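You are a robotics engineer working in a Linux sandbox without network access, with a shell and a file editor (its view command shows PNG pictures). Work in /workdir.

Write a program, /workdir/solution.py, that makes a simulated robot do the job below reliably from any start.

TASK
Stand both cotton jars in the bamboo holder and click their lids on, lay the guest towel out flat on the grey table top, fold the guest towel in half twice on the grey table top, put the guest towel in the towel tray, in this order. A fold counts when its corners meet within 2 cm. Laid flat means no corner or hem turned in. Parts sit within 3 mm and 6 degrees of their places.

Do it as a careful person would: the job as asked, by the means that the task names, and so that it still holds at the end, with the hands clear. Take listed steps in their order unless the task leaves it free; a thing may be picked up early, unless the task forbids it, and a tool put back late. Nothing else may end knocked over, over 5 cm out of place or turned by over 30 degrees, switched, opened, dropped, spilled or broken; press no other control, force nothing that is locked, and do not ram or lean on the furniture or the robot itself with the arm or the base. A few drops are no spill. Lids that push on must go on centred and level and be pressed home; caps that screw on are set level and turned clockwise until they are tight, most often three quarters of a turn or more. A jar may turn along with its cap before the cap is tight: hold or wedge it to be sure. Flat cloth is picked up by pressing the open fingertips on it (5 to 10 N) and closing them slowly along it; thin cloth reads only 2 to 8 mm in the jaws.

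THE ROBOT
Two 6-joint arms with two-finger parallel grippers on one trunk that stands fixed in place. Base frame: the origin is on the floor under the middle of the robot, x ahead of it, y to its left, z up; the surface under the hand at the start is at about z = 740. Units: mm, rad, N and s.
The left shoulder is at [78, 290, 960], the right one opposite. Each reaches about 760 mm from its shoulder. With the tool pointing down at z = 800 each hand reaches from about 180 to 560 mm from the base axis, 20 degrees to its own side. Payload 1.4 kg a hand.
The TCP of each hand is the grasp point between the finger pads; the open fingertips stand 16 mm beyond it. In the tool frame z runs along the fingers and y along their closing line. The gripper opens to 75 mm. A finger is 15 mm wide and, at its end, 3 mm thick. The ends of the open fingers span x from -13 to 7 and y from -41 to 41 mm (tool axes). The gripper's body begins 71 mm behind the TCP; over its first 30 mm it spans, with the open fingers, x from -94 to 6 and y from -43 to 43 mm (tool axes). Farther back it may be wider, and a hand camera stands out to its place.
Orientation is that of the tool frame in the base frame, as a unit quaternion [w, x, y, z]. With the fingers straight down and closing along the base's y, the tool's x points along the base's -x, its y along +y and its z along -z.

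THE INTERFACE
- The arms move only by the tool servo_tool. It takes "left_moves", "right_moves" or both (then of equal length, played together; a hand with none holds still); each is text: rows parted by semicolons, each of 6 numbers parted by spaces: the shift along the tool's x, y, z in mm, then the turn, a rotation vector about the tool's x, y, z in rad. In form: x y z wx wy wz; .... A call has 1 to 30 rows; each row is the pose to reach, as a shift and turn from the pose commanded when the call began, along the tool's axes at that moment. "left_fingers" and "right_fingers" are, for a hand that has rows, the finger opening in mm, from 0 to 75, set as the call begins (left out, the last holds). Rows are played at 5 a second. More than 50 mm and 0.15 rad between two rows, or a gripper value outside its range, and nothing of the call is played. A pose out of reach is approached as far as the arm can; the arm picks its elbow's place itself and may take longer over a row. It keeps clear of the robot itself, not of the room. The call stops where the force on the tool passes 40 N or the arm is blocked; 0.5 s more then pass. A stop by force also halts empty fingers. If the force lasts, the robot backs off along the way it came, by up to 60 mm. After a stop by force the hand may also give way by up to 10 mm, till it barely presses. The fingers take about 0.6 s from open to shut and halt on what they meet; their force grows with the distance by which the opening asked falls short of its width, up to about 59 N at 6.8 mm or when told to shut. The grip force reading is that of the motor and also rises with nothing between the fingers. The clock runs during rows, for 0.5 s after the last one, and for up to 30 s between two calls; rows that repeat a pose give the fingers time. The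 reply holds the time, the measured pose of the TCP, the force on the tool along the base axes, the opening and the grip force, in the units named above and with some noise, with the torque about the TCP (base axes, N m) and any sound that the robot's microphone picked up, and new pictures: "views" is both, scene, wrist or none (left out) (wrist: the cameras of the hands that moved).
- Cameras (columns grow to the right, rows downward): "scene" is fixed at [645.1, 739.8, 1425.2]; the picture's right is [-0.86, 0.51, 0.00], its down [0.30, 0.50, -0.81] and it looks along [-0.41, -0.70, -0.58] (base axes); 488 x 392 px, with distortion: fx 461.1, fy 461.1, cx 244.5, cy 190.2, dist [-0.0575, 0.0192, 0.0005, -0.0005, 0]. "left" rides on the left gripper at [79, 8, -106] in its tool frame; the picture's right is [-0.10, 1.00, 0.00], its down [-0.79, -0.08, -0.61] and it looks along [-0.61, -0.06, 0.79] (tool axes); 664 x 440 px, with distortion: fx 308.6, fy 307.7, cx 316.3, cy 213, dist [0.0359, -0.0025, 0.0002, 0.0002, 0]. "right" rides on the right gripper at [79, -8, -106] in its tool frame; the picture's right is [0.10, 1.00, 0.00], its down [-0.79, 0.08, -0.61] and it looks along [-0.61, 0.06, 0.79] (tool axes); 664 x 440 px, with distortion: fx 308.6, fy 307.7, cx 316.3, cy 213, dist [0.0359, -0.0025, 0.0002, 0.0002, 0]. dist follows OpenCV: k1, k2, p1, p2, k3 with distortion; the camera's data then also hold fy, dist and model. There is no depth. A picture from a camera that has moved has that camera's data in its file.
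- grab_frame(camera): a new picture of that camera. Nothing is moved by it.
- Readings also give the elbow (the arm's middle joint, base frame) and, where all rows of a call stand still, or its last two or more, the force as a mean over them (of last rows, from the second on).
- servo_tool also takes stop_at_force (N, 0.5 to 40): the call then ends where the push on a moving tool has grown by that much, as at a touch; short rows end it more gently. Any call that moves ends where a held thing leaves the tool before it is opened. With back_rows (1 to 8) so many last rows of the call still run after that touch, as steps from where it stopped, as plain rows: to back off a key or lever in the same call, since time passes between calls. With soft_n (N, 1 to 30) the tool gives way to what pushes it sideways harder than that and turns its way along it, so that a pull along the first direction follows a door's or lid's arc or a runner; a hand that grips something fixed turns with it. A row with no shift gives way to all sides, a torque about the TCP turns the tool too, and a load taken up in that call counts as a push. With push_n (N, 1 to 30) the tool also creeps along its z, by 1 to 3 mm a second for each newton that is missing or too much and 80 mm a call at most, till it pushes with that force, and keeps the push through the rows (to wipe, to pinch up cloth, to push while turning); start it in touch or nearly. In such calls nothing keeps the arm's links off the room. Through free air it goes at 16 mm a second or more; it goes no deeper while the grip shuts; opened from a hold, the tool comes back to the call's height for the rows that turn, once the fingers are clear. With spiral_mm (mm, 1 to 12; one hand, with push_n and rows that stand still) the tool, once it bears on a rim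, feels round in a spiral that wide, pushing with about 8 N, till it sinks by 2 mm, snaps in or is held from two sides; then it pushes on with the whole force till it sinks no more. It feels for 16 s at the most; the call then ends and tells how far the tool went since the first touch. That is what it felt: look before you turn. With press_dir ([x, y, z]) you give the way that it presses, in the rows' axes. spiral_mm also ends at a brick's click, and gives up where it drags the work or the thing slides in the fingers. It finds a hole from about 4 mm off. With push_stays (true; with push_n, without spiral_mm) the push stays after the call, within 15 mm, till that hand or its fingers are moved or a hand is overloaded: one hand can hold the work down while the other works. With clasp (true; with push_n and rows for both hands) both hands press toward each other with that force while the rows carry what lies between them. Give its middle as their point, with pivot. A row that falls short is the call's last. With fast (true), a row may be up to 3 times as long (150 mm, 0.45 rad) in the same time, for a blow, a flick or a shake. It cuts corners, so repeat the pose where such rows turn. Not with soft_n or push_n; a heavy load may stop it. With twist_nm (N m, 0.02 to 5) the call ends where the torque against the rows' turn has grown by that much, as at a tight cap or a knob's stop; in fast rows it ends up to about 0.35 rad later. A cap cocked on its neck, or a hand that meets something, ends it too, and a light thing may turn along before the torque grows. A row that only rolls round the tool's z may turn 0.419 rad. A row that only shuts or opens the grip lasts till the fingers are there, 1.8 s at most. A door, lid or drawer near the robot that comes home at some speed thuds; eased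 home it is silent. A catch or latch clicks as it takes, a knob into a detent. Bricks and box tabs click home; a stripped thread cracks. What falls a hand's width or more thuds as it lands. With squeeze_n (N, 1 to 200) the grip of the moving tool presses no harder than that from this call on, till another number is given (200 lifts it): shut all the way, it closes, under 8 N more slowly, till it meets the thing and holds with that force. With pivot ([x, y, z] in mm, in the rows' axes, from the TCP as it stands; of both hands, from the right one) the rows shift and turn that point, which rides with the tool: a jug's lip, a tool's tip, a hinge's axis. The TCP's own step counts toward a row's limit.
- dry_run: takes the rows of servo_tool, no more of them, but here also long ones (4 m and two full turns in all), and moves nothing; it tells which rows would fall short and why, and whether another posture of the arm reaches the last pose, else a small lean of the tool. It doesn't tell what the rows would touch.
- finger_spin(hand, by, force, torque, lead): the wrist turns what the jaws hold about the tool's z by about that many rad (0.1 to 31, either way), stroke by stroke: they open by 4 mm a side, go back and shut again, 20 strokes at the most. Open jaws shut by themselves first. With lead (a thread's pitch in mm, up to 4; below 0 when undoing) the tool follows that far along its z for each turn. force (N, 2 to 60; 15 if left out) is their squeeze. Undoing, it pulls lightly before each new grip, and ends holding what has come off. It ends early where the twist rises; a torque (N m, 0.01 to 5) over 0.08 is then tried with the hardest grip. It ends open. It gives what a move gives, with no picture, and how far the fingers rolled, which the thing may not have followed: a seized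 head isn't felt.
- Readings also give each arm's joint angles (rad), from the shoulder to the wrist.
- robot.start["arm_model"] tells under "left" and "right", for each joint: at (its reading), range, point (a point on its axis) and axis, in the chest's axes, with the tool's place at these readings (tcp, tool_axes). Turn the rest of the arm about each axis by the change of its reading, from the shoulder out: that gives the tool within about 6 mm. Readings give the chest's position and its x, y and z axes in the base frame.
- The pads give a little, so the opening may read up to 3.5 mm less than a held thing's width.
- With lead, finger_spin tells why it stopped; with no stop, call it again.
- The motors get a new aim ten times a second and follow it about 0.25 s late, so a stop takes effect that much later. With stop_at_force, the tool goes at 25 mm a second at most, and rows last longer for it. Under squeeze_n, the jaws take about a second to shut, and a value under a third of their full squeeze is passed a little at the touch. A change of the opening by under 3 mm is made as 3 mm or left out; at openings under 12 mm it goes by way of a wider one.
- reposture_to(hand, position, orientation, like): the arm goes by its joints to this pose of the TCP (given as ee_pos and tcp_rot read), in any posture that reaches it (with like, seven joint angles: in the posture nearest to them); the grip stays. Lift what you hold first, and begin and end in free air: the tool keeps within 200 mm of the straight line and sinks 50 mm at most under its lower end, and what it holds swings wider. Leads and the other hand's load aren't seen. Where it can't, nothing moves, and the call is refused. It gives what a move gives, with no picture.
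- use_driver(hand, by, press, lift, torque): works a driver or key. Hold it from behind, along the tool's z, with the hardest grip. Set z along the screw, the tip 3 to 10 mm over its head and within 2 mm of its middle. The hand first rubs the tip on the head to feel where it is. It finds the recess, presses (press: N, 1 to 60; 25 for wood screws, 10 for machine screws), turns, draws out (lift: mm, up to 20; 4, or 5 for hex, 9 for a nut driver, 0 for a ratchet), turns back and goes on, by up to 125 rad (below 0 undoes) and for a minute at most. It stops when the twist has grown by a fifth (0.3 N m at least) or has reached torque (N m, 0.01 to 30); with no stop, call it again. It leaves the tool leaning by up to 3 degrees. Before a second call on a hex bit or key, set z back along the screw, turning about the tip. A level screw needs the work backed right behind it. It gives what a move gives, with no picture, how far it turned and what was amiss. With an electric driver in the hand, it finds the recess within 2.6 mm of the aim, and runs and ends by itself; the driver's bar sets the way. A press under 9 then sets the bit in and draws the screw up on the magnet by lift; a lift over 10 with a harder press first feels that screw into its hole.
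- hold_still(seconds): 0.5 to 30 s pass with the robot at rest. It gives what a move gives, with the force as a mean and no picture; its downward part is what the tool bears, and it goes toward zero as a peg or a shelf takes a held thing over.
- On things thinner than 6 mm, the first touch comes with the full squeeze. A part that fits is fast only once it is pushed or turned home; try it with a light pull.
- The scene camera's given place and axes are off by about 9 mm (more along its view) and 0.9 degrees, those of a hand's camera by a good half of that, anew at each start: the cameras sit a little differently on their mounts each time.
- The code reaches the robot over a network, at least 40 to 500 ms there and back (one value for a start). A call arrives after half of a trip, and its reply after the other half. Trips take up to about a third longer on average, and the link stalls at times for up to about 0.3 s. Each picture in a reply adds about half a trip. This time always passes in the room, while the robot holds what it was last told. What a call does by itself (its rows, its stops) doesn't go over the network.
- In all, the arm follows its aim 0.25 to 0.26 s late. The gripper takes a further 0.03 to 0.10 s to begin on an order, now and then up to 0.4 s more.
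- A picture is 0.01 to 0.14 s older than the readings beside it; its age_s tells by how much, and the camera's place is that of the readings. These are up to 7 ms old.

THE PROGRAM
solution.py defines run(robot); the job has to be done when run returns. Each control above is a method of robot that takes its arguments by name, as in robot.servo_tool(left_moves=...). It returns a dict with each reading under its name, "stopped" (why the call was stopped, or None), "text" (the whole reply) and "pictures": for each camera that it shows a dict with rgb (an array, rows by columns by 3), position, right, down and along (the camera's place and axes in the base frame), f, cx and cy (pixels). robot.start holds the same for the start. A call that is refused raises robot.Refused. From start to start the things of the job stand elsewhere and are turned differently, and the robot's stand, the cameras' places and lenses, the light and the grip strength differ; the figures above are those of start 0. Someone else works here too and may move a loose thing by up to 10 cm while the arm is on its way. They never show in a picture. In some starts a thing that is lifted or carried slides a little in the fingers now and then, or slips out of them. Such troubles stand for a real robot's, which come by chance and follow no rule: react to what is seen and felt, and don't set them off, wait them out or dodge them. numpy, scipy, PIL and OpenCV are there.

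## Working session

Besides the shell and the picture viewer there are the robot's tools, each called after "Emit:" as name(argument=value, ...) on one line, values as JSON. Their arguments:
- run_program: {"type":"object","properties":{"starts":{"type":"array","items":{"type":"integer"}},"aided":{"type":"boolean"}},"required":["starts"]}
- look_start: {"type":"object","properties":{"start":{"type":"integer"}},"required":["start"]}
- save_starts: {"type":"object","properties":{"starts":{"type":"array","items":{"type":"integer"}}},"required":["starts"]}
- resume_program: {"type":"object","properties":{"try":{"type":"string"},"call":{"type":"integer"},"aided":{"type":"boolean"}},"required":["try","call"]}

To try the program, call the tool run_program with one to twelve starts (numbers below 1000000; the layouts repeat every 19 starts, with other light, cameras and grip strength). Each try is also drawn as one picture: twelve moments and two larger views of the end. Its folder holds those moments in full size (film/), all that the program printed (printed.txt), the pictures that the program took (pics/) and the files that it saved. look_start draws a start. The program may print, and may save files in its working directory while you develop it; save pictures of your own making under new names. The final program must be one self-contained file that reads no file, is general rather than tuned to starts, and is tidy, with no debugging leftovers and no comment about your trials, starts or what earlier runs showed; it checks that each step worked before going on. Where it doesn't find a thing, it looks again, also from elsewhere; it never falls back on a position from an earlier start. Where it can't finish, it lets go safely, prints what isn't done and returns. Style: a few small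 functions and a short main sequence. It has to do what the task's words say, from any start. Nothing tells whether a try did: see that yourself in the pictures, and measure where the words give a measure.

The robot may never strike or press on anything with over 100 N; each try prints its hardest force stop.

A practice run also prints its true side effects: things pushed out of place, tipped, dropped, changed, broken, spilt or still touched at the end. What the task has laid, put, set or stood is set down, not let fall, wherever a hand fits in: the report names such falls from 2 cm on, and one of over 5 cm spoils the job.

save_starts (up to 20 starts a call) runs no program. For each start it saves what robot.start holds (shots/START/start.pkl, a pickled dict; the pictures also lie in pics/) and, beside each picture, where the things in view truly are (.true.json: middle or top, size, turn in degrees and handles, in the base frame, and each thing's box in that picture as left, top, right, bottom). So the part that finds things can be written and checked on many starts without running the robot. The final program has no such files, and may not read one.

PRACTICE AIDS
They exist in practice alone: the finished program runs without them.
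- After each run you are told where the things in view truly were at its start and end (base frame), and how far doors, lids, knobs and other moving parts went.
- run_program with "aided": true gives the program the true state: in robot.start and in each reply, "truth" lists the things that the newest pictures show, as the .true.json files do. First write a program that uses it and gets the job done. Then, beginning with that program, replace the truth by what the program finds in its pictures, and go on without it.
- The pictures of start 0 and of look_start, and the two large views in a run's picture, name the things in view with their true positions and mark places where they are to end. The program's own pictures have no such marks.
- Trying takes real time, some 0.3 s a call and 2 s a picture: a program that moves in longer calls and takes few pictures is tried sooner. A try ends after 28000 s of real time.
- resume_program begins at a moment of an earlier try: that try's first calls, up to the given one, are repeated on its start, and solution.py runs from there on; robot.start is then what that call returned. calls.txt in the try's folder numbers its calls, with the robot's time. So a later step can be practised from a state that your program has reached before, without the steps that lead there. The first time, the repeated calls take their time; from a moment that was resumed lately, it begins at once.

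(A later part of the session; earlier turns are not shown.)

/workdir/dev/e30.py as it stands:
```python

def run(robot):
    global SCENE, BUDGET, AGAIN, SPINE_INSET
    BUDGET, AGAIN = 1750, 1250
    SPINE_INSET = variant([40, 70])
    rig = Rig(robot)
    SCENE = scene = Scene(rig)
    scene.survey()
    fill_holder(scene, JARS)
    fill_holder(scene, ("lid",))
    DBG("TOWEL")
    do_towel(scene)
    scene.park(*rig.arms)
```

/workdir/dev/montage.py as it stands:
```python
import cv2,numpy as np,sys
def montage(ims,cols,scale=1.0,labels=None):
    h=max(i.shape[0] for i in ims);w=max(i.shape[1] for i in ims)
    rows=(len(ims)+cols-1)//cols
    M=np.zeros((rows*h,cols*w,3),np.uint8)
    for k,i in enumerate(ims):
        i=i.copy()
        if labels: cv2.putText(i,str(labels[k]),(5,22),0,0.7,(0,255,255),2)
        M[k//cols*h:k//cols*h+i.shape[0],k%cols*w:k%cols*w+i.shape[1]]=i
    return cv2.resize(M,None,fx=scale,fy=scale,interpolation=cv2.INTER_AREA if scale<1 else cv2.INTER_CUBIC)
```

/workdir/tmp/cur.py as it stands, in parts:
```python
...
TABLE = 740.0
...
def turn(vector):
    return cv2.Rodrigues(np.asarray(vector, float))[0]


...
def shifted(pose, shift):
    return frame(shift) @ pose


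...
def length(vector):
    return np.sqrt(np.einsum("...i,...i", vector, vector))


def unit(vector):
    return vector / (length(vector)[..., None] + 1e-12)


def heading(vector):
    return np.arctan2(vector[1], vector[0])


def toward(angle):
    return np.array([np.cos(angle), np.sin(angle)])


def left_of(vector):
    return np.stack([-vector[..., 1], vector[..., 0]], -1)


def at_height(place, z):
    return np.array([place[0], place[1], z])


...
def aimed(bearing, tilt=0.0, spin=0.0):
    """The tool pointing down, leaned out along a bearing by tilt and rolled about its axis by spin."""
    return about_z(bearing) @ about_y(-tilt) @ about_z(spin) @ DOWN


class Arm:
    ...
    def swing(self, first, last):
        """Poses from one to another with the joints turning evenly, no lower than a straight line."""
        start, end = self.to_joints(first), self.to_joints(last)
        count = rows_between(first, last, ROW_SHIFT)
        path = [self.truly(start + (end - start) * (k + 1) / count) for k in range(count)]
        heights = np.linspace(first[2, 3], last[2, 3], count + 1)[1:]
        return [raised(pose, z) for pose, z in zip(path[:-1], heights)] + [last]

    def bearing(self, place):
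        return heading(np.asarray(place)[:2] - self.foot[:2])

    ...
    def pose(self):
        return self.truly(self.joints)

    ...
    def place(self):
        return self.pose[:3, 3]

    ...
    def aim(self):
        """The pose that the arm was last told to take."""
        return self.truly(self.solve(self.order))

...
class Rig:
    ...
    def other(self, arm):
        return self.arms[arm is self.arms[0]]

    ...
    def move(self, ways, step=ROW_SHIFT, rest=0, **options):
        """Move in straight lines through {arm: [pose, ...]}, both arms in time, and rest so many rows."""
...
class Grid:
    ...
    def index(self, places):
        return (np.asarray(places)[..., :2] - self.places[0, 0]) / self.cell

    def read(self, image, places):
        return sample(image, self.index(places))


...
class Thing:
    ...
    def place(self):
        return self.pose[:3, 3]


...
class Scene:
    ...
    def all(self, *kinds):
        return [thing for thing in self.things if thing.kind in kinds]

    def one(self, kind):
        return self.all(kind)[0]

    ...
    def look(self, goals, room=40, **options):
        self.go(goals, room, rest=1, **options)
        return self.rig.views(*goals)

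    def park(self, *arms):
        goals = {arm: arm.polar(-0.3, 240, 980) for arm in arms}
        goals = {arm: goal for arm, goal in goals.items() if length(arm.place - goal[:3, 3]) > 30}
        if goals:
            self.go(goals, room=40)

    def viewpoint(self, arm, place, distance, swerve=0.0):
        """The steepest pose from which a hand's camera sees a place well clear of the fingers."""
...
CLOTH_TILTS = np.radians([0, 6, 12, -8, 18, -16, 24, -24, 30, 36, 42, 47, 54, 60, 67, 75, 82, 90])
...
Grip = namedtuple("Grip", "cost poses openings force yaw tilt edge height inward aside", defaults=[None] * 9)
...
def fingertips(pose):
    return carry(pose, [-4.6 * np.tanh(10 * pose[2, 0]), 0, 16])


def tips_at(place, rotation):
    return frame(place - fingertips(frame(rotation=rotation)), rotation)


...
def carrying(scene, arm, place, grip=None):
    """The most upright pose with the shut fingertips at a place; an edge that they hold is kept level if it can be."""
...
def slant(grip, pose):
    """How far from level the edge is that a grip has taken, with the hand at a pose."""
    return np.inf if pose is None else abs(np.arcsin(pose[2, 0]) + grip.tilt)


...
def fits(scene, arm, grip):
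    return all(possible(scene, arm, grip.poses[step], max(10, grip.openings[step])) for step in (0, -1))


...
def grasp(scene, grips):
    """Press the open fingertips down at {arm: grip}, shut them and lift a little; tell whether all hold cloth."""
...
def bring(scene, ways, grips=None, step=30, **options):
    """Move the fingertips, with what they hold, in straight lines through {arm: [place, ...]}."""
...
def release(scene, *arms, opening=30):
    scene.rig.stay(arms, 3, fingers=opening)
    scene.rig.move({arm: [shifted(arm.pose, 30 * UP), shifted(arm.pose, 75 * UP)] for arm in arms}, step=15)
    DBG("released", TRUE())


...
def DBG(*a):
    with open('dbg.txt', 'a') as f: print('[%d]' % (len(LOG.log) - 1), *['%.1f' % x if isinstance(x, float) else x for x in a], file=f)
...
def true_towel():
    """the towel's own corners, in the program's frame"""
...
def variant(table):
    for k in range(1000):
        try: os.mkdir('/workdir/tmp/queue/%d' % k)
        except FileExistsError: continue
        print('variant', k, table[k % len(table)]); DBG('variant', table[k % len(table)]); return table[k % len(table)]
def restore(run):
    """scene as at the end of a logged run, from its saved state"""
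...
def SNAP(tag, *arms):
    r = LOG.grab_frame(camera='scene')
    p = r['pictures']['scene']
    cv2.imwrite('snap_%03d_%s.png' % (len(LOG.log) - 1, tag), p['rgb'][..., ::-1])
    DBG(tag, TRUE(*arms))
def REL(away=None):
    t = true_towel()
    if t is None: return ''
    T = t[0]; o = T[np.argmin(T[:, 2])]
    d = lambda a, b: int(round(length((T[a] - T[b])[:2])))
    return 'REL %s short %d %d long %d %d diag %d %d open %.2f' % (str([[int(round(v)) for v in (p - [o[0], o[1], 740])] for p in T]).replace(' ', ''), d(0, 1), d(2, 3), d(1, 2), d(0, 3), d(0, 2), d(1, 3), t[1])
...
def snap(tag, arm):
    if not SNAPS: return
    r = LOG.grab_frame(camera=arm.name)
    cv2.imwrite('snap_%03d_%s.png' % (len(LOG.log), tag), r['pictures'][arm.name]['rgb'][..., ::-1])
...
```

```bash
cd /workdir; cat src/p5_jars.py; cat dev/sum.py dev/vw.py; ls dev runs | tr '\n' ' '
```

```text
# ---------------------------------------------------------------- jars and lids

SQUEEZE = 40
EASY_REACH = 655
LONG_SLIDE = 12
TILTS = np.radians([0, 10, -10, 20, -20, 30, -30, 38, -40, 45, 50, 55, 60])
# For picking up and for letting go: the jaws' opening; and the width that they then hold.
Jaws = namedtuple("Jaws", "taking leaving width")
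JAWS = {"lid": Jaws(46, 34, 16), "green jar": Jaws(75, 66, 49), "white jar": Jaws(75, 66, 49)}
Plan = namedtuple("Plan", "cost thing arm tilt take_yaw put_yaw", defaults=[None] * 5)
IN_HAND = np.array([2.0, 2.0, 3.0, 0.015, 0.015, 0.3])


class Lost(Failed):
    """A thing is not where it was thought to be; the arguments are the thing and other places to try."""


def hand_on(kind, place, yaw, tilt):
    """The tool's pose when it holds a jar by its wall, or a lid by its knob, that stands at a place."""
    rotation = aimed(yaw, tilt)
    if kind == "lid":
        height, pad = LID_TOP + 1.5 + 7 * np.cos(tilt) + 6 * abs(np.sin(tilt)), [0, 0, 9]
    else:
        height, pad = 40 + 8 * abs(np.sin(tilt)), [-3, 0, 3]
    return frame(place + UP * height - rotation @ pad, rotation)


def backed(pose, distance):
    return pose @ frame([0, 0, -distance])


def best_yaw(scene, arm, thing, place, tilt, opening):
    """The cost and heading of the best way to hold a thing at a place with some tilt."""
    best = (np.inf, 0.0)
    touching = [t for t in scene.things if t is thing or t.kind == "towel" or length(t.place[:2] - place[:2]) < 10]
    free = copy.copy(arm)
    free.held = None
    for swerve in sorted(np.radians(np.arange(-90, 91, 15)), key=abs):
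        yaw = arm.bearing(place) + swerve
        pose = hand_on(thing.kind, place, yaw, tilt)
        slack = min(arm.slack(p) for p in (pose, backed(pose, 85), shifted(pose, 40 * UP)))
        barred = any(length(twist_of(inverse(pose) @ other) * np.repeat([1, 100], 3)) < 30 for other in scene.barred)
        if slack < 0.03 or abs(swerve) > best[0] or barred:
            continue
        room = min(scene.room(free, backed(pose, back), opening, touching) for back in (0, 45, 95))
        if room > 3:
            best = min(best, (abs(swerve) + 0.15 * max(0, 14 - room) + 6 * max(0, 0.25 - slack), yaw))
    return best


def plan_carry(scene, thing, source, target):
    """The easiest way to carry a thing from one place to another in one grip; endless cost if none."""
    jaws, best = JAWS[thing.kind], Plan(np.inf)
    for arm, tilt in itertools.product(scene.rig.arms, TILTS):
        lean = 2 * abs(tilt) + 10 * max(0, tilt - 0.8) * (thing.kind == "lid")
        if lean < best.cost and max(arm.distance(source), arm.distance(target)) < 740:
            put_cost, put_yaw = best_yaw(scene, arm, thing, target, tilt, jaws.leaving)
            if put_cost < best.cost:
                take_cost, take_yaw = best_yaw(scene, arm, thing, source, tilt, jaws.taking)
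                best = min(best, Plan(lean + take_cost + put_cost, thing, arm, tilt, take_yaw, put_yaw), key=by_first)
    return best


def free_places(scene, near, count):
    """Places on the table, within easy reach and with room round them, the nearest first."""
    places = [at_height(p, TABLE) for p in Grid(near, 420, 60).places.reshape(-1, 2)]
    places = [p for p in places if 260 < min(arm.distance(p) for arm in scene.rig.arms) < 560
              and scene.inside_table(p) > 60 and min(scene.gap(p[None]), p[0] - 190) > 65]
    return sorted(places, key=lambda p: length(p[:2] - near[:2]))[:count]


def plan_relay(scene, thing, target):
    """A free place from which a thing is easily brought to its target: the cost in all, and the plan to get there."""
    best = (np.inf, None, None)
    for place in free_places(scene, (thing.place + target) / 2, 20):
        onward = plan_carry(scene, thing, place, target).cost
        if onward < best[0]:
            plan = plan_carry(scene, thing, thing.place, place)
            best = min(best, (onward + plan.cost, place, plan), key=by_first)
    return best


def holding(arm):
    return -5 < arm.opening - JAWS[arm.held.kind].width < 3


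def take(scene, plan):
    """Close in on a thing, looking at it twice on the way, and grip it."""
    rig, arm, thing, jaws = scene.rig, plan.arm, plan.thing, JAWS[plan.thing.kind]
    scene.park(rig.other(arm))

    def grip(back):
        return backed(hand_on(thing.kind, thing.place, plan.take_yaw, plan.tilt), back)

    view = scene.look({arm: grip(95)}, fingers=75)[0]
    off = scene.refind(view, thing)
    DBG("take", thing.kind, off, thing.place)
    if off is None or off > 15:
        raise Lost(thing)
    rig.move({arm: [grip(50)]}, step=20, fingers=max(60, jaws.taking))
    off = scene.refind(rig.views(arm)[0], thing)
    DBG("take", thing.kind, off, thing.place)
    if off is not None and off <= 10:
        rig.move({arm: [grip(back) for back in (30, 20, 12, 8, 4, 2, 0)]}, 10, fingers=jaws.taking)
    if length(arm.place - grip(0)[:3, 3]) > 8:
        scene.barred += [grip(0)] * rig.stopped
        rig.move({arm: [backed(arm.pose, 45)]})
        raise Lost(thing)
    DBG("at grip", twist_of(inverse(grip(0)) @ arm.pose)[:3])
    arm.held = Thing(thing.kind, inverse(arm.pose) @ thing.pose)
    arm.held.pose[1, 3] = 0
    rig.stay([arm], 6, fingers=0, squeeze_n=SQUEEZE)
    scene.moved(thing, thing.pose)
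    scene.things.remove(thing)


def let_go(scene, arm, thing, place):
    """Open the fingers and draw back; the thing is thought to stand at a place then."""
    scene.rig.stay([arm], 4, fingers=JAWS[thing.kind].leaving)
    arm.held, thing.pose = None, frame(place)
    scene.things.append(thing)
    scene.rig.move({arm: [backed(arm.pose, 45), shifted(backed(arm.pose, 80), 10 * UP)]}, 20)


def check_grip(scene, plan):
    """If the thing has left the fingers, it is somewhere on the way here."""
    if not holding(plan.arm):
        DBG("DROPPED", plan.arm.opening, NEWS())
        here, source = plan.arm.place, plan.thing.place
        let_go(scene, plan.arm, plan.thing, at_height(here, TABLE))
        raise Lost(plan.thing, source, (here + source) / 2)


def see_held(view):
    """Measure how far the held thing has slid in the fingers; a jar's outline tells only of a long slide."""
    arm, held = view.arm, view.arm.held
    slides = [(0, 0, 0), (5, 0, 0), (10, 0, 0)]
    if held.kind != "lid":
        slides = itertools.product(range(0, 45, 7), (0, 10), (0, 0.2, -0.2))
    best = (0.4, held.pose)
    for down, aside, swing in slides:
        guess = nudge([aside, 0, 0, 0, swing, 0]) @ held.pose @ frame(-down * UP)
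        found = fit(view, held.kind, arm.pose @ guess, 8, IN_HAND)
        if convincing(found, 0.25, 0):
            pose = arm.mount @ found.seen
            best = max(best, (found.matched + 0.1 * (length(pose[:3, 3] - held.place) < 10), pose), key=by_first)
    slid = length(best[1][:3, 3] - held.place)
    DBG("held", held.kind, (best[1] - held.pose)[:3, 3], 57 * twist_of(inverse(held.pose) @ best[1])[3:], "%.2f" % best[0])
    if held.kind == "lid" or slid > LONG_SLIDE:
        held.pose = best[1]
    return slid


def upright_at(arm, place, yaw):
    """The tool's pose that stands what it holds upright at a place."""
    tool = inverse(arm.held.pose)
    return frame(place, about_z(yaw - heading(tool[:, 1]) + np.pi / 2)) @ tool


def foot(arm):
    return (arm.pose @ arm.held.pose)[:3, 3]


def hover(scene, plan, place):
    """Carry the held thing close to a place; give the view from there, less that thing, and how far it has slid."""
    arm = plan.arm
    goal = upright_at(arm, place, plan.put_yaw)
    poses = [shifted(backed(goal, back), up * UP) for back, up in ((65, 0), (50, 22), (30, 40), (0, 50))]
    check_grip(scene, plan)
    scene.park(scene.rig.other(arm))
    for _ in range(2):
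        stopped = scene.go({arm: next((p for p in poses if scene.room(arm, p) > 10), poses[-1])}, rest=1)
        check_grip(scene, plan)
        if not stopped:
            break
    view = scene.rig.views(arm)[0]
    slid = see_held(view)
    return view.without([Thing(arm.held.kind, arm.pose @ arm.held.pose)]), slid


def lower(scene, plan, place, depth):
    """Lower the held thing into a hole of some depth, feeling round if it meets the rim; tell whether it is in."""
    rig, arm = scene.rig, plan.arm
    over = upright_at(arm, place + (depth + 7) * UP, plan.put_yaw)
    rig.move({arm: [raised(over, (arm.place[2] + over[2, 3]) / 2), over]}, step=5, stop_at_force=18)
    for force in (14, 22):
        check_grip(scene, plan)
        rig.move({arm: [upright_at(arm, place - (2 if depth else 12) * UP, plan.put_yaw)]}, step=3, stop_at_force=force)
        DBG("down", rig.stopped, foot(arm) - place, arm.force)
        if foot(arm)[2] - place[2] < (4 if depth else 8):
            return True
        if see_held(rig.views(arm)[0]) > LONG_SLIDE:
            return False
        if depth:
            rig.stay([arm], 4, push_n=10, spiral_mm=5, press_dir=(-UP @ arm.pose[:3, :3]).round(4).tolist())
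            DBG("spiral", foot(arm) - place, arm.force, NEWS())
    return foot(arm)[2] - place[2] < 4


def click(rig, arm):
    """Press the held lid down, harder the second time, till it is heard to snap home."""
    for force in (25, 32):
        if "snap" not in rig.heard:
            rig.press(arm, force)
            DBG("click", force, foot(arm), arm.force, NEWS())
    return "snap" in rig.heard


def pockets(scene):
    return carry(scene.one("holder").pose, [[x, 0, POCKET_FLOOR] for x in (-POCKET_SPACING, POCKET_SPACING)])


def reach_to(scene, place):
    return min(arm.distance(place) for arm in scene.rig.arms)


def seated(scene, kinds, index):
    return [thing for thing in scene.all(*kinds) if thing.seat == index]


def seat(scene, kind, index):
    """What a jar or lid is to stand on at one of the pockets, where exactly, and how deep it sinks in."""
    if kind != "lid":
        return scene.one("holder"), pockets(scene)[index], HOLDER_TOP - POCKET_FLOOR
    jar = seated(scene, JARS, index)[0]
    return jar, jar.place + UP * (JAR_HEIGHT - LID_PLUG), LID_PLUG


def bring_home(scene, plan, index):
    """Bring the held thing into its seat, measuring that on the way; tell whether it got there."""
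    rig, arm, thing, holder, searched = scene.rig, plan.arm, plan.thing, scene.one("holder"), False
    for _ in range(5):
        support, place, _ = seat(scene, thing.kind, index)
        cost, yaw = best_yaw(scene, arm, thing, place, plan.tilt, JAWS[thing.kind].leaving)
        if cost == np.inf:
            break
        plan, before = plan._replace(put_yaw=yaw), support.pose
        view, slid = hover(scene, plan, place)
        if slid > LONG_SLIDE:
            break
        off = scene.refind(view, support)
        DBG("support", support.kind, off, support.place)
        if not searched and (off is None or off > 10 and support is not holder):
            support.pose, searched = before, True
            scene.search(holder)
        elif off is None or off <= 10:
            rig.heard, searched = "", False
            done = lower(scene, plan, *seat(scene, thing.kind, index)[1:]) and (thing.kind != "lid" or click(rig, arm))
            scene.moved(holder, holder.pose)
            if done:
                return True
            rig.move({arm: [shifted(arm.pose, 25 * UP)]}, step=10)
    return False


def put_aside(scene, plan, places):
    """Set the held thing down on the table, at the first of some places that the hand gets to."""
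    for place in places:
        cost, yaw = best_yaw(scene, plan.arm, plan.thing, place, plan.tilt, JAWS[plan.thing.kind].leaving)
        if cost < np.inf:
            plan = plan._replace(put_yaw=yaw)
            hover(scene, plan, place)
            if not lower(scene, plan, place, 0):
                lower(scene, plan, place, 0)
            return let_go(scene, plan.arm, plan.thing, place)
    raise Failed("there is no place to put the %s down" % plan.thing.kind)


def draw_holder(scene, arm):
    """If a pocket is beyond easy reach, draw the holder nearer by the jar that a hand holds in it."""
    holder, far = scene.one("holder"), max(pockets(scene), key=lambda p: reach_to(scene, p))
    if reach_to(scene, far) <= EASY_REACH + 10:
        return
    outline = carry(holder.pose, np.vstack([ring(36, 0, x) for x in (-50, 0, 50)]))
    pulls = [at_height(-toward(one.bearing(far) + aside) * (one.distance(far) - EASY_REACH) / np.cos(aside), 0)
             for one in scene.rig.arms for aside in (0, 0.35, -0.35, 0.7, -0.7)]
    pulls = [pull for pull in pulls if arm.slack(shifted(arm.pose, pull)) > 0] or [np.zeros(3)]
    others = scene.all("towel", "holder") + [jar for jar in scene.all(*JARS) if jar.seat is not None]
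    pull = max(pulls, key=lambda pull: min(25, scene.gap(outline + pull, others)) - 0.1 * length(pull))
    DBG("pull", pull)
    scene.rig.move({arm: [shifted(arm.pose, pull + 2 * UP)]}, step=6)
    scene.moved(holder, shifted(holder.pose, pull))


def fill_pocket(scene, kinds, empty):
    """Carry the handiest loose jar or lid to an empty seat, or else to a place from which that is easier."""
    index = next((k for k in empty if reach_to(scene, pockets(scene)[k]) < EASY_REACH + 40), empty[-1])
    place = seat(scene, kinds[0], index)[1]
    loose = seated(scene, kinds, None)
    plan = min((plan_carry(scene, thing, thing.place, place) for thing in loose), key=by_first)
    if plan.cost > 3:
        cost, aside, relay = min((plan_relay(scene, thing, place) for thing in loose), key=by_first)
        if cost < plan.cost:
            DBG("RELAY", relay.thing.kind, relay.arm.name, np.degrees(relay[3:]), aside)
            take(scene, relay)
            return put_aside(scene, relay, [aside] + free_places(scene, aside, 20))
    if plan.cost == np.inf:
        raise Failed("no hand can bring a %s to the holder" % loose[0].kind)
    DBG("PLAN", plan.thing.kind, plan.arm.name, np.degrees(plan[3:]), plan.cost)
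    take(scene, plan)
    home = bring_home(scene, plan, index)
    if home and kinds == JARS:
        draw_holder(scene, plan.arm)
        if index != empty[0]:
            scene.rig.move({plan.arm: [shifted(plan.arm.pose, 30 * UP)]}, step=8)
            index = next((k for k in empty if bring_home(scene, plan, k)), None)
    if not home or index is None:
        return put_aside(scene, plan, free_places(scene, plan.thing.place, 40))
    let_go(scene, plan.arm, plan.thing, seat(scene, plan.thing.kind, index)[1])
    plan.thing.seat = index
    confirm(scene, plan.arm, plan.thing)


def confirm(scene, arm, thing):
    """See that a jar or lid sits in its seat; if not, it counts as loose again."""
    view, holder = scene.rig.views(arm)[0], scene.one("holder")
    DBG("holder", scene.refind(view, holder))
    for again in (False, True):
        if again:
            view = scene.search(holder)
        pose = scene.measure(view, thing)
        DBG("confirm", pose is not None and pose[:3, 3] - thing.place)
        if pose is not None and length(pose[:3, 3] - thing.place) < 6:
            return
    thing.pose, thing.seat = frame(at_height(thing.place, TABLE)), None
    raise Lost(thing)


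def fill_holder(scene, kinds):
    """Give each pocket its jar, or each jar its lid, the farther one first."""
    for _ in range(12):
        empty = [k for k in (0, 1) if not seated(scene, kinds, k)]
        if not empty:
            return
        try:
            fill_pocket(scene, kinds, sorted(empty, key=lambda k: -reach_to(scene, pockets(scene)[k])))
        except Lost as lost:
            DBG("lost")
            scene.search(lost.args[0], lost.args[1:])
    raise Failed("a %s would not go into its place" % kinds[0])
"""python3 dev/sum.py RUN: one line of rounds and the fold numbers for each start"""
import sys,glob,re,os
for d in sorted(glob.glob('/workdir/runs/%s_start*'%sys.argv[1]),key=lambda d:int(d.split('start')[-1])):
    if not os.path.exists(d+'/dbg.txt'): continue
    s=int(d.split('start')[-1]);out='== %d (L%d) '%(s,s%19);last=''
    for l in open(d+'/dbg.txt'):
        m=re.match(r'\[(\d+)\] (.*)',l)
        if not m: continue
        c,t=m.groups()
        if t.startswith('variant'): out+='v'+t[8:]+' '
        if t.startswith('TOWEL'): out+='T@%s '%c
        if t.startswith('ROUND'): out+='%s%s '%(t.split()[3][1:] if t.split()[3][0]=='0' else t.split()[3],'' if t.endswith('False') else 'H')
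        if t.startswith(('FOLD','TRAY')): last=t
        if t.startswith('box') and len(sys.argv)<3: out+='\n   [%s] %s %s'%(c,last,re.sub(r' +',' ',t[t.index(']]')+2:]))+' '
        elif t.startswith('box'): out+='<%s %s> '%(last,max(map(int,re.findall(r'\d+',t[t.index('short'):t.index('open') if last!='FOLD1' else t.index('long')]))) if 'short' in t else '')
        if t.startswith(('SUCCESS','no second','no lift','DROPPED','STOPPED')): out+='*'+t[:9]+'* '
    print(out)
"""views of a logged run, with the calibration saved at its end"""
import sys,os,pickle;sys.path.insert(0,'/workdir/dev')
import replay,lg,numpy as np,cv2
from montage import montage
S=replay.load('dev/e30.py')
np.set_printoptions(precision=1,suppress=True,linewidth=200)
def load(run,idx=None):
    F='/workdir/runs/'+run;L=lg.link(F);S.LOG=S.Logged(None,F,0);rig,sc=S.restore(run);views=[];seen=dict(S.SEEN)
    for i,(_,_,r) in enumerate(L):
        for t in r.get('truth') or []: seen[t['name']]=t
        if r.get('pictures') and 'left_ee_pos' in r and (idx is None or i in idx):
            rig.note(r)
            for a in rig.arms:
                p=r['pictures'].get(a.name)
                if p and p.get('file'): v=S.View(a,dict(p,rgb=lg.rgb(F,p)),rig.other(a).body());v.i=i;v.truth=dict(seen);views.append(v)
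    return sc,views
dev: base.py both.sh build.sh cal.py cal0.py calls.py cam.py collect.py e1.py e10.py e11.py e12.py e13.py e14.py e15.py e16.py e17.py e18.py e19.py e2.py e20.py e21.py e22.py e23.py e24.py e25.py e3.py e30.py e4.py e5.py e6.py e7.py e8.py e9.py edge.py errfit.py fitdims.py fitset.py forces.py gripfit.py kin0.py lg.py lib8.py logwrap.py mkstate.py mock.py mock2.py mock3.py montage.py p6_old.py pair.sh replay.py showlog.py snaps.py stack.py sum.py three.sh tops.py truepose.py truepose2.py tsurvey.py vw.py x1.py x2.py x3.py x4.py x5.py  runs: 002_start0 003_start0 003_start19 004_start0 006_start0 006_start19 006_start38 007_start0 007_start19 007_start38 008_start0 009_start0 009_start1 009_start2 009_start3 009_start4 009_start5 009_start6 009_start7 009_start8 009_start9 010_start0 010_start1 010_start11 010_start13 011_start11 012_start0 012_start1 012_start11 012_start13 012_start2 012_start4 013_start0 014_start0 014_start1 014_start11 014_start15 014_start16 014_start18 014_start3 014_start5 015_start9 016_start9 017_start0 017_start1 017_start11 017_start15 017_start16 017_start18 017_start3 017_start5 018_start10 018_start12 018_start13 018_start14 018_start17 018_start18 018_start2 018_start37 018_start4 018_start6 018_start7 018_start8 019_start14 019_start17 019_start18 019_start4 019_start6 019_start9 020_start9 021_start9 022_start9 023_start9 024_start9 025_start9 026_start9 027_start9 028_start9 029_start9 030_start9 031_start9 032_start9 033_start9 034_start9 035_start9 036_start0 036_start1 036_start10 036_start13 036_start14 036_start17 036_start2 036_start4 036_start5 036_start6 036_start7 036_start9 037_start14 038_start14 039_start14 040_start14 041_start14 042_start14 043_start14 044_start14 045_start14 046_start14 047_start14 048_start14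 049_start14 050_start14 051_start14 052_start20 052_start21 052_start23 052_start24 052_start26 052_start27 052_start28 052_start29 052_start30 052_start31 052_start34 052_start35 
```

```bash
cd /workdir; for s in 20 21 23 26 28 29 30; do echo "== $s"; awk '/FOLD2/{p=1} p{print} /SUCCESS|ROUND/{p=0}' runs/052_start$s/dbg.txt | grep -v -E 'CLOSE|step|ROUND|seen' | sed -E 's/ +/ /g' | cut -c1-210 | head -12; done
```

```text
== 20
[254] FOLD2
[256] box [[432.0, -150.0], [458.0, -358.0], [268.0, -171.0], [295.0, -379.0]] [209.8 164.8] fill 0.92 REL [[-4,-9,11],[0,0,4],[6,8,21],[14,17,11]] short 10 12 long 10 32 diag 20 22 open 0.27
[264] aim right [-3.7 2.5] corner [ 431.7 -149.9]
[266] pressed [0.9] [-5. -0.9 6.9]
[269] JAM 3 stopped in row 2 (right hand): the held thing left the tool; the comma
[272] lifted right tilt 11 op 9.9 [[437,-363,751],[441,-355,744],[448,-346,761],[456,-339,751]] 0.25 r[404,-196,769]
[273] hanging 9.7 [[444,-205,809],[438,-191,808],[457,-223,839],[448,-200,836]] 0.09 r[401,-235,987]
[276] down 9.7 [[-137,-520,753],[-131,-532,749],[-131,-553,761],[-134,-553,753]] 0.21 r[20,-597,760]
[278] released [[-147,-514,755],[-140,-526,749],[-141,-546,760],[-142,-545,750]] 0.24
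[278] TRAY
[282] beyond -3.3
[282] box [[-88.0, -415.0], [92.0, -518.0], [-162.0, -544.0], [19.0, -647.0]] [207.5 148.8] fill 0.91 REL [[-7,12,15],[0,0,9],[-1,-20,20],[-2,-19,10]] short 14 1 long 20 31 diag 33 19 open 0.24
== 21
[252] FOLD2
[254] box [[486.0, -20.0], [486.0, -244.0], [332.0, -20.0], [332.0, -244.0]] [223.9 153.9] fill 0.94 REL [[-13,-2,22],[-6,-19,13],[-4,-6,8],[0,0,3]] short 18 7 long 13 13 diag 10 20 open 0.28
[261] aim right [-2. 4.] corner [486.3 -19.6]
[263] pressed [2.] [-4.8 -2.9 8.4]
[266] JAM 3 stopped in row 2 (right hand): the held thing left the tool; the comma
[269] lifted right tilt 21 op 9.6 [[475,-222,761],[480,-240,754],[482,-231,748],[485,-224,743]] 0.25 r[448,-66,770]
[270] hanging 9.0 [[506,-100,833],[495,-63,812],[492,-55,814],[491,-34,815]] 0.09 r[446,-101,989]
[273] down 8.7 [[293,-591,768],[273,-588,767],[274,-574,751],[303,-586,750]] 0.25 r[442,-530,763]
[275] released [[281,-587,764],[262,-584,757],[263,-569,750],[292,-582,749]] 0.27
[275] TRAY
[277] beyond -4.8
[277] box [[245.0, -421.0], [466.0, -406.0], [258.0, -598.0], [478.0, -583.0]] [221.2 177.5] fill 0.84 REL [[-11,-5,24],[-30,-2,17],[-29,13,10],[0,0,9]] short 19 32 long 15 12 diag 25 30 open 0.27
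== 23
[259] FOLD2
[261] box [[534.0, -24.0], [513.0, -240.0], [379.0, -9.0], [358.0, -226.0]] [217.4 155.3] fill 0.94 REL [[-2,7,12],[0,0,6],[-12,-10,22],[-12,9,14]] short 7 19 long 16 10 diag 20 15 open 0.26
[269] aim right [3.1 2.2] corner [ 513. -240.4]
[271] pressed [2.5] [ 5.5 -1. 4.2]
[276] lifted right tilt 11 op 9.3 [[524,-29,752],[527,-36,746],[516,-47,761],[514,-27,755]] 0.24 r[445,-191,772]
[277] hanging 8.7 [[533,-172,806],[531,-178,802],[536,-160,859],[514,-164,815]] 0.09 r[452,-157,988]
[279] down 7.8 [[529,-654,757],[508,-659,753],[484,-652,764],[523,-623,759]] 0.26 r[340,-578,762]
[281] released [[532,-654,756],[512,-659,753],[492,-652,765],[528,-623,759]] 0.28
[281] TRAY
[285] beyond -10.9
[285] box [[317.0, -493.0], [534.0, -499.0], [313.0, -653.0], [529.0, -658.0]] [216.3 159.4] fill 0.91 REL [[20,5,16],[0,0,13],[-20,7,25],[16,36,19]] short 21 46 long 21 31 diag 40 39 open 0.28
[285] SUCCESS
== 26
[227] FOLD2
[229] box [[463.0, -8.0], [463.0, -222.0], [311.0, -8.0], [311.0, -222.0]] [214. 152.] fill 0.95 REL [[-16,5,22],[-8,-6,16],[-7,-8,9],[0,0,3]] short 14 11 long 2 17 diag 16 10 open 0.27
[236] aim right [2.2 2.6] corner [463.2 -8.2]
[238] pressed [0.2] [4.1 4.4 7.6]
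[243] lifted right tilt 16 op 8.7 [[453,-205,762],[457,-221,756],[458,-223,749],[466,-215,743]] 0.24 r[423,-51,771]
[244] hanging 8.4 [[472,-106,840],[459,-69,813],[462,-57,811],[480,-37,809]] 0.1 r[424,-91,991]
[247] down 8.1 [[284,-571,767],[266,-564,761],[281,-571,755],[285,-588,752]] 0.25 r[439,-516,763]
[249] released [[274,-568,767],[256,-559,761],[271,-567,755],[275,-585,751]] 0.27
[249] TRAY
[252] beyond -13.5
[252] box [[243.0, -429.0], [457.0, -404.0], [261.0, -586.0], [474.0, -561.0]] [214.8 158. ] fill 0.92 REL [[-2,17,27],[-20,26,21],[-5,18,15],[0,0,11]] short 20 19 long 17 17 diag 3 33 open 0.27
[252] SUCCESS
== 28
[144] FOLD2
[146] box [[508.0, 37.0], [500.0, -177.0], [347.0, 43.0], [339.0, -171.0]] [214.2 161.3] fill 0.94 REL [[0,0,3],[-2,-4,8],[1,-7,14],[4,-2,19]] short 4 6 long 4 4 diag 7 6 open 0.27
[153] aim right [5. 6.2] corner [508.1 37. ]
[155] pressed [1.3] [-4.7 -3.1 12. ]
[160] lifted right tilt 32 op 9.6 [[486,-165,743],[485,-169,748],[486,-172,754],[492,-165,760]] 0.24 r[432,-8,770]
[161] hanging 9.2 [[508,-45,812],[499,-45,809],[491,-51,809],[503,-64,831]] 0.07 r[435,-42,986]
[163] down 8.8 [[338,-511,750],[323,-499,753],[315,-497,756],[336,-513,759]] 0.24 r[488,-432,763]
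[165] released [[329,-510,750],[315,-497,752],[307,-494,756],[327,-512,759]] 0.26
[165] TRAY
[167] beyond -19.4
[167] box [[298.0, -368.0], [518.0, -347.0], [312.0, -521.0], [532.0, -501.0]] [221.5 153.9] fill 0.91 REL [[0,0,10],[-14,13,12],[-22,15,16],[-2,-2,19]] short 19 26 long 8 3 diag 27 19 open 0.26
[167] SUCCESS
== 29
[158] FOLD2
[160] box [[485.0, 86.0], [509.0, -131.0], [313.0, 67.0], [337.0, -150.0]] [218.5 173.6] fill 0.91 REL [[-7,0,8],[0,0,3],[18,-2,10],[18,-9,3]] short 7 7 long 18 27 diag 25 20 open 0.29
[160] station 0.7 [430. -25.] 0.0
== 30
[214] FOLD2
[216] box [[475.0, 103.0], [500.0, -109.0], [319.0, 85.0], [344.0, -128.0]] [214.4 157.3] fill 0.94 REL [[-4,-10,21],[1,3,13],[-5,6,9],[0,0,3]] short 14 8 long 7 11 diag 16 3 open 0.27
[224] aim right [3.9 0.7] corner [ 500.4 -109.5]
[226] pressed [0.8] [4.1 1.3 9.4]
[231] lifted right tilt 11 op 10.7 [[466,81,760],[470,95,753],[464,98,749],[469,92,743]] 0.23 r[422,-77,770]
[232] hanging 10.0 [[513,-32,855],[508,-33,825],[498,-38,808],[507,-51,800]] 0.09 r[422,-40,988]
[234] down 9.6 [[288,-297,759],[267,-311,756],[269,-319,752],[283,-306,749]] 0.24 r[446,-367,763]
[236] released [[272,-301,758],[252,-316,756],[254,-323,752],[269,-310,749]] 0.27
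[236] TRAY
[238] beyond -13.6
[238] box [[252.0, -299.0], [470.0, -299.0], [252.0, -457.0], [470.0, -457.0]] [218. 158.] fill 0.91 REL [[4,9,18],[-17,-6,16],[-15,-13,12],[0,0,9]] short 26 20 long 7 10 diag 29 18 open 0.27
[238] SUCCESS
```

```bash
cd /workdir; cat dev/e25.py dev/snaps.py dev/build.sh; sed -n 140,156p runs/052_start28/calls.txt | cut -c1-150; grep -n -i -E "pinch|transfer" -r dev/e2[0-4].py | head
```

```text
def run(robot):
    global TRAY_WAY, X4
    rig, scene = restore('036_start14')
    V = variant(VARIANTS); BITES[4] = V['bite']; TRAY_WAY = np.array(V['way']); X4 = V['x']
    put_away(scene, np.array([486., 20]), np.array([-1., 0]), np.array([0., -1]))
    DBG("TRAY", REL())
    arm = rig.arms[1]
    scene.look({arm: scene.viewpoint(arm, scene.one('tray').place, 300)}, room=60, fingers=75); snap('e', arm)
BASE = dict(x=75, bite=(45, [62, 49, 36, 23, 0], 0.5), way=[(125, 250), (120, 195), (45, 140), (-30, 60), (-75, 22)])
VARIANTS = [BASE]
import sys,glob,cv2;sys.path.insert(0,'/workdir/dev')
from montage import montage
cols,sc=int(sys.argv[1]),float(sys.argv[2]);ims=[];lab=[]
x0,y0,x1,y1=map(int,sys.argv[3].split(','))
for a in sys.argv[4:]:
    run,_,sel=a.partition('=')
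    for d in sorted(glob.glob('/workdir/runs/'+run)):
        F=sorted(glob.glob(d+'/snap_*.png'))
        for f in (eval('F[%s]'%sel) if sel else F):
            ims.append(cv2.imread(f)[y0:y1,x0:x1]);lab.append(f.split('snap_')[-1][:-4])
cv2.imwrite('/workdir/tmp/v.png',montage(ims,cols,sc,lab))
#!/bin/bash
# usage: build.sh main.py [resume folder] [calls]
cd /workdir; cat src/p[1-6]_*.py $1 dev/logwrap.py > solution.py
if [ -n "$2" ]; then python3 -c "import sys;sys.path.insert(0,'dev');import lg;lg.link('/workdir/runs/$2')"; echo "RESUME = ('/workdir/runs/$2', $3)" >> solution.py; fi
python3 -c "import solution"
140 319.1 s servo_tool
141 319.9 s servo_tool
142 322.0 s servo_tool
143 323.4 s servo_tool
144 325.0 s servo_tool
145 327.9 s servo_tool
146 328.6 s servo_tool
147 332.8 s servo_tool
148 336.0 s servo_tool
149 336.7 s servo_tool
150 341.0 s servo_tool
151 341.8 s servo_tool
152 346.9 s servo_tool
153 347.7 s servo_tool
154 349.7 s servo_tool
155 350.7 s servo_tool
156 352.0 s servo_tool
```

```bash
cd /workdir; cat > dev/e31.py <<'EOF'
def packet():
    """open corner, inward, across from the logged box and the truth"""
    box = np.array(BOX, float); T = true_towel()[0][:, :2].mean(0)
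    k = length(box - T).argmin(); others = [j for j in np.argsort(length(box - box[k]))][1:3]
    return box[k], unit(box[others[1]] - box[k]), unit(box[others[0]] - box[k])
def top_pinch(scene, arm, centre, inward, V):
    sides = sorted((left_of(inward), -left_of(inward)), key=lambda side: -side @ toward(arm.bearing(centre)))
    for tilt, side in itertools.product(CLOTH_TILTS[:12], sides):
        ws = V['ws']
        poses = [tips_at(at_height(centre + V.get('pin', 0) * (ws[0] - max(w, 20)) / 2 * inward, TABLE + 9), aimed(heading(side), tilt)) for w in ws]
        grip = Grip(abs(tilt), poses, ws, V['F'], heading(side), tilt, None, None, inward, None)
        if fits(scene, arm, grip): yield grip
def run(robot):
    rig, scene = restore(RUN); V = variant(VARIANTS); arm = rig.arms[1]; tray = scene.one('tray')
    corner, inward, across = packet()
    DBG('before', REL())
    centre = corner + V['a'] * inward + V['b'] * across
    best = None
    for grip in itertools.islice(top_pinch(scene, arm, centre, inward, V), 4):
        for lie in (tray.pose[:2, 1], -tray.pose[:2, 1]):
            turned = grip._replace(yaw=grip.yaw + heading(lie) - heading(inward))
            aside = left_of(lie) * (left_of(inward) @ across) * (V['b'] - 75)
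            W = np.array(V['way']); places = np.c_[tray.place[:2] + aside + W[:, :1] * lie, TABLE + W[:, 1]]
            poses = [carrying(scene, arm, place, turned) for place in places[::2]]
            if all(p is not None for p in poses):
                c = grip.cost + np.arccos(-poses[-1][2, 2]) + 2 * slant(grip, poses[-1])
                if best is None or c < best[0]: best = c, grip, turned, places
    _, grip, turned, places = best
    scene.park(rig.other(arm))
    ok = grasp(scene, {arm: grip}); DBG('grasped', ok, arm.opening, REL()); SNAP('g', arm)
    bring(scene, {arm: [at_height(centre + ahead * inward, TABLE + h) for ahead, h in ((40, 100), (60, places[0][2] - TABLE))]}, {arm: grip}, step=18)
    DBG('hanging', arm.opening, REL()); SNAP('h', arm)
    rig.move({arm: arm.swing(arm.aim, carrying(scene, arm, places[0], turned))}, step=22, rest=4)
    bring(scene, {arm: places[1:]}, {arm: turned}, step=15)
    DBG('down', arm.opening, REL()); SNAP('d', arm)
    release(scene, arm, opening=V.get('rel', 70))
    scene.look({arm: scene.viewpoint(arm, tray.place, 300)}, room=60, fingers=75); snap('e', arm)
    DBG('TRAY', REL()); print(arm.opening, REL())
RUN, BOX = '052_start28', [[508.0, 37.0], [500.0, -177.0], [347.0, 43.0], [339.0, -171.0]]
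BASE = dict(a=52, b=60, ws=[75, 55, 35, 0], F=9, way=[(125, 215), (120, 160), (55, 115), (-10, 60), (-55, 25)])
VARIANTS = [BASE, dict(BASE, F=16), dict(BASE, F=5), dict(BASE, a=42, ws=[60, 40, 0])]
EOF
rm -rf tmp/queue; mkdir tmp/queue; dev/build.sh dev/e31.py
```

```text
(no output)
```

Emit:
resume_program(try="052_start28", call=146, aided=true)

```text
start 28: the program ran to its end; ended at 368 s after 19 calls; force stops 0; side effects: none; picture: runs/053_start28/film.png
truly, at the start (base frame, mm): bamboo holder middle [525.0, 292.0, 750.0], turned -91.0 degrees; cotton bud jar middle [339.0, 170.0, 775.0], turned 154.0 degrees; cotton pad jar middle [630.0, 260.0, 775.0], turned 59.0 degrees; bamboo lid middle [412.0, 359.0, 754.0], turned -68.0 degrees; bamboo lid middle [436.0, 237.0, 754.0], turned -45.0 degrees; guest towel middle [453.0, -78.0, 759.0], its own corners [[406.0, -113.0, 743.0], [519.0, -169.0, 743.0], [523.0, 89.0, 743.0], [333.0, -101.0, 762.0]], 35% lying open; grey table top top [588.0, -50.0, 740.0], turned -90.0 degrees; tray top [438.0, -425.0, 746.0], turned -90.0 degrees
truly, at the end (base frame, mm): bamboo holder middle [525.0, 291.0, 750.0], turned -91.0 degrees; cotton bud jar middle [526.0, 333.0, 783.0], turned -177.0 degrees; cotton pad jar middle [523.0, 247.0, 783.0], turned 56.0 degrees; bamboo lid middle [523.0, 247.0, 826.0], turned -84.0 degrees; bamboo lid middle [526.0, 333.0, 826.0], turned -31.0 degrees; guest towel middle [442.0, -425.0, 761.0], its own corners [[475.0, -368.0, 749.0], [523.0, -385.0, 749.0], [546.0, -370.0, 749.0], [539.0, -367.0, 756.0]], 25% lying open; grey table top top [588.0, -50.0, 740.0], turned -90.0 degrees; tray top [438.0, -425.0, 746.0], turned -90.0 degrees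; towel tray middle [438.0, -425.0, 752.0], turned -90.0 degrees; box of nitrile gloves middle [838.0, -550.0, 773.0], turned -84.0 degrees
variant 0 {'a': 52, 'b': 60, 'ws': [75, 55, 35, 0], 'F': 9, 'way': [(125, 215), (120, 160), (55, 115), (-10, 60), (-55, 25)]}
74.8 REL [[0,0,9],[48,-17,9],[71,-2,9],[64,1,16]] short 51 8 long 27 64 diag 71 24 open 0.25
calls 20 clock None real 120
```

```bash
cd /workdir; cat runs/053_start28/dbg.txt | cut -c1-200; ls runs/053_start28; python3 dev/snaps.py 2 1.0 0,0,664,440 053_start28
```

```text
[0] variant {'a': 52, 'b': 60, 'ws': [75, 55, 35, 0], 'F': 9, 'way': [(125, 215), (120, 160), (55, 115), (-10, 60), (-55, 25)]}
[0] before REL [[0,0,3],[-2,-4,8],[1,-7,14],[4,-2,19]] short 4 6 long 4 4 diag 7 6 open 0.27
[8] lifted right tilt 0 op 16.8 [[479,-126,743],[482,-130,751],[485,-138,755],[490,-138,770]] 0.2 r[445,-120,771]
[8] grasped True 16.8 REL [[0,0,3],[3,-4,11],[6,-12,15],[11,-12,30]] short 5 5 long 9 16 diag 13 11 open 0.20
[9] g [[479,-126,743],[482,-130,751],[485,-138,755],[490,-138,770]] 0.2 r[445,-120,771]
[10] hanging 16.8 REL [[0,0,187],[2,-5,196],[4,-13,199],[8,-14,214]] short 5 4 long 8 16 diag 14 11 open 0.10
[11] h [[488,-70,926],[490,-75,936],[492,-83,939],[495,-84,954]] 0.1 r[449,-68,953]
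[13] down 15.6 REL [[0,0,8],[26,-1,9],[34,6,11],[30,9,26]] short 26 5 long 11 31 diag 35 11 open 0.20
[14] d [[470,-371,748],[496,-372,749],[504,-366,751],[500,-363,766]] 0.2 r[483,-411,766]
[16] released [[469,-369,749],[517,-387,749],[540,-372,749],[533,-369,756]] 0.25
[19] TRAY REL [[0,0,9],[48,-17,9],[71,-2,9],[64,1,16]] short 51 8 long 27 64 diag 71 24 open 0.25
calls.txt
dbg.txt
film
film.png
log.pkl
pics
printed.txt
snap_009_g.png
snap_011_h.png
snap_014_d.png
snap_020_e.png
solution.py
state.pkl
```

View /workdir/tmp/v.png

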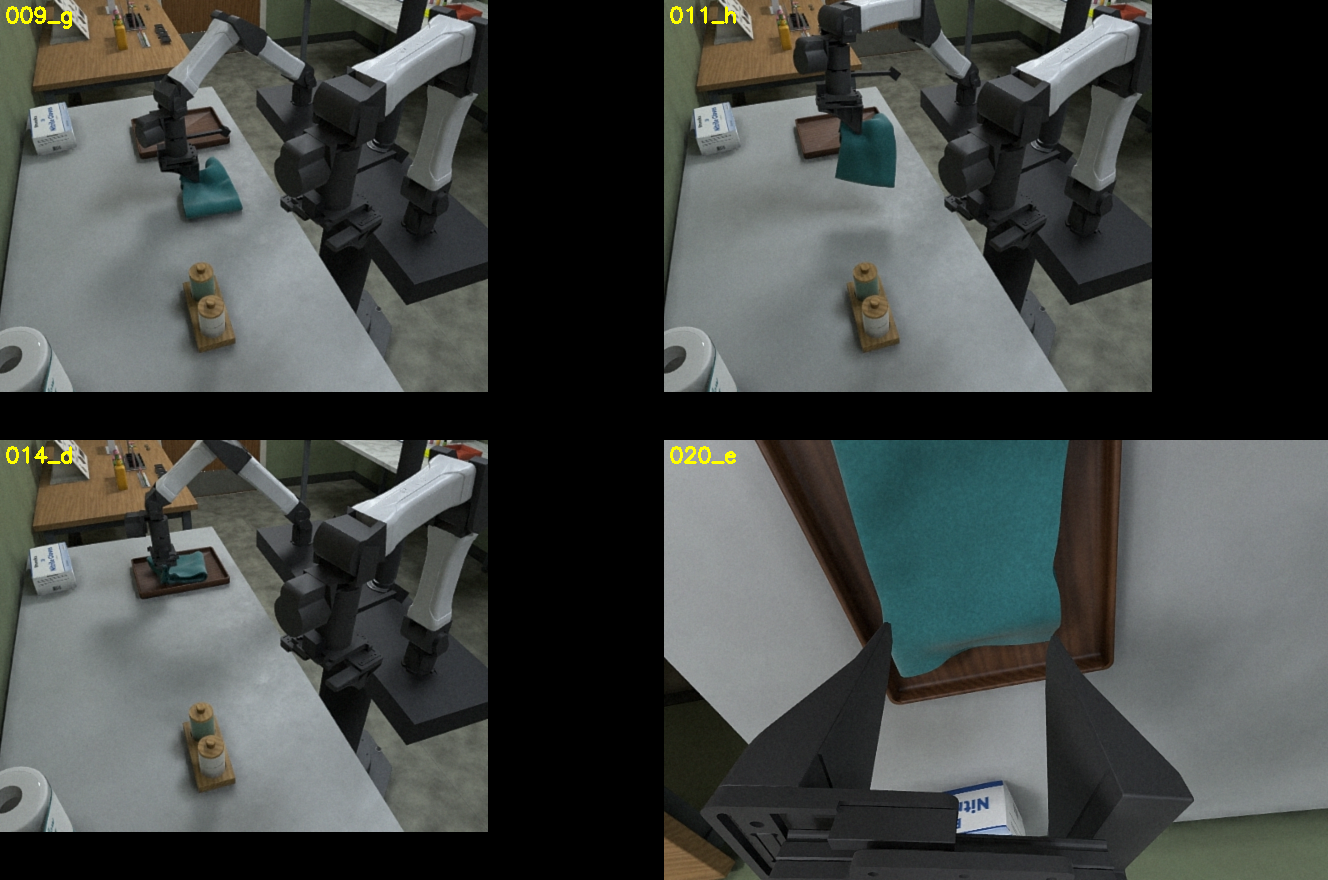

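```bash
cd /workdir; python3 - <<'EOF'
s=open('dev/e31.py').read()
s=s.replace("""    DBG('down', arm.opening, REL()); SNAP('d', arm)
    release(scene, arm, opening=V.get('rel', 70))
""","""    lie = unit(places[0] - places[-1])[:2]; lie = unit(lie)
    if V.get('roll'):
        rig.move({arm: [tips_at(fingertips(arm.aim), turn(at_height(V['roll'] * left_of(lie), 0)) @ arm.aim[:3, :3])]}, step=10)
    if V.get('then'):
        rig.move({arm: [shifted(arm.aim, at_height(a * lie, h)) for a, h in V['then']]}, step=8)
    DBG('down', arm.opening, REL()); SNAP('d', arm)
    release(scene, arm, opening=V.get('rel', 70))
""").replace(" SNAP('g', arm)","").replace(" SNAP('h', arm)","").replace("REL());\n","REL())\n")
s=s[:s.index('VARIANTS = [BASE,')]+"""W = [(125, 215), (120, 160), (55, 115), (-10, 70)]
VARIANTS = [dict(BASE, way=W + [(-55, 48)]), dict(BASE, way=W + [(-55, 55)], roll=0.6, then=[(0, -25)]), dict(BASE, way=W + [(-70, 50)], then=[(25, -28)])]
"""
open('dev/e31.py','w').write(s)
EOF
rm -rf tmp/queue; mkdir tmp/queue; dev/build.sh dev/e31.py
```

```text
(no output)
```

Emit:
resume_program(try="052_start28", call=146, aided=true)

```text
start 28: the program ran to its end; ended at 369 s after 18 calls; force stops 0; side effects: none; picture: runs/054_start28/film.png
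truly, at the start (base frame, mm): bamboo holder middle [525.0, 292.0, 750.0], turned -91.0 degrees; cotton bud jar middle [339.0, 170.0, 775.0], turned 154.0 degrees; cotton pad jar middle [630.0, 260.0, 775.0], turned 59.0 degrees; bamboo lid middle [412.0, 359.0, 754.0], turned -68.0 degrees; bamboo lid middle [436.0, 237.0, 754.0], turned -45.0 degrees; guest towel middle [453.0, -78.0, 759.0], its own corners [[406.0, -113.0, 743.0], [519.0, -169.0, 743.0], [523.0, 89.0, 743.0], [333.0, -101.0, 762.0]], 35% lying open; grey table top top [588.0, -50.0, 740.0], turned -90.0 degrees; tray top [438.0, -425.0, 746.0], turned -90.0 degrees
truly, at the end (base frame, mm): bamboo holder middle [525.0, 291.0, 750.0], turned -91.0 degrees; cotton bud jar middle [526.0, 333.0, 783.0], turned -177.0 degrees; cotton pad jar middle [523.0, 247.0, 783.0], turned 56.0 degrees; bamboo lid middle [523.0, 247.0, 826.0], turned -84.0 degrees; bamboo lid middle [526.0, 333.0, 826.0], turned -31.0 degrees; guest towel middle [456.0, -425.0, 763.0], its own corners [[513.0, -361.0, 749.0], [536.0, -372.0, 749.0], [548.0, -368.0, 752.0], [549.0, -366.0, 766.0]], 23% lying open; grey table top top [588.0, -50.0, 740.0], turned -90.0 degrees; tray top [438.0, -425.0, 746.0], turned -90.0 degrees; towel tray middle [438.0, -425.0, 752.0], turned -90.0 degrees; box of nitrile gloves middle [838.0, -550.0, 773.0], turned -84.0 degrees
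variant 0 {'a': 52, 'b': 60, 'ws': [75, 55, 35, 0], 'F': 9, 'way': [(125, 215), (120, 160), (55, 115), (-10, 70), (-55, 48)]}
74.8 REL [[0,0,9],[23,-11,9],[35,-7,12],[36,-5,26]] short 25 2 long 13 36 diag 36 14 open 0.23
calls 19 clock None real 111
```

Emit:
resume_program(try="052_start28", call=146, aided=true)

```text
start 28: the program ran to its end; ended at 371 s after 19 calls; force stops 0; side effects: none; picture: runs/055_start28/film.png
truly, at the start (base frame, mm): bamboo holder middle [525.0, 292.0, 750.0], turned -91.0 degrees; cotton bud jar middle [339.0, 170.0, 775.0], turned 154.0 degrees; cotton pad jar middle [630.0, 260.0, 775.0], turned 59.0 degrees; bamboo lid middle [412.0, 359.0, 754.0], turned -68.0 degrees; bamboo lid middle [436.0, 237.0, 754.0], turned -45.0 degrees; guest towel middle [453.0, -78.0, 759.0], its own corners [[406.0, -113.0, 743.0], [519.0, -169.0, 743.0], [523.0, 89.0, 743.0], [333.0, -101.0, 762.0]], 35% lying open; grey table top top [588.0, -50.0, 740.0], turned -90.0 degrees; tray top [438.0, -425.0, 746.0], turned -90.0 degrees
truly, at the end (base frame, mm): bamboo holder middle [525.0, 291.0, 750.0], turned -91.0 degrees; cotton bud jar middle [526.0, 333.0, 783.0], turned -177.0 degrees; cotton pad jar middle [523.0, 247.0, 783.0], turned 56.0 degrees; bamboo lid middle [523.0, 247.0, 826.0], turned -84.0 degrees; bamboo lid middle [526.0, 333.0, 826.0], turned -31.0 degrees; guest towel middle [462.0, -423.0, 759.0], its own corners [[567.0, -377.0, 749.0], [566.0, -381.0, 755.0], [567.0, -377.0, 761.0], [563.0, -371.0, 763.0]], 25% lying open; grey table top top [588.0, -50.0, 740.0], turned -90.0 degrees; tray top [438.0, -425.0, 746.0], turned -90.0 degrees; towel tray middle [438.0, -425.0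, 752.0], turned -90.0 degrees; box of nitrile gloves middle [838.0, -550.0, 773.0], turned -84.0 degrees
variant 1 {'a': 52, 'b': 60, 'ws': [75, 55, 35, 0], 'F': 9, 'way': [(125, 215), (120, 160), (55, 115), (-10, 70), (-55, 55)], 'roll': 0.6, 'then': [(0, -25)]}
74.8 REL [[0,0,9],[-1,-4,15],[0,0,21],[-4,6,23]] short 4 7 long 4 7 diag 0 10 open 0.25
calls 20 clock None real 118
```

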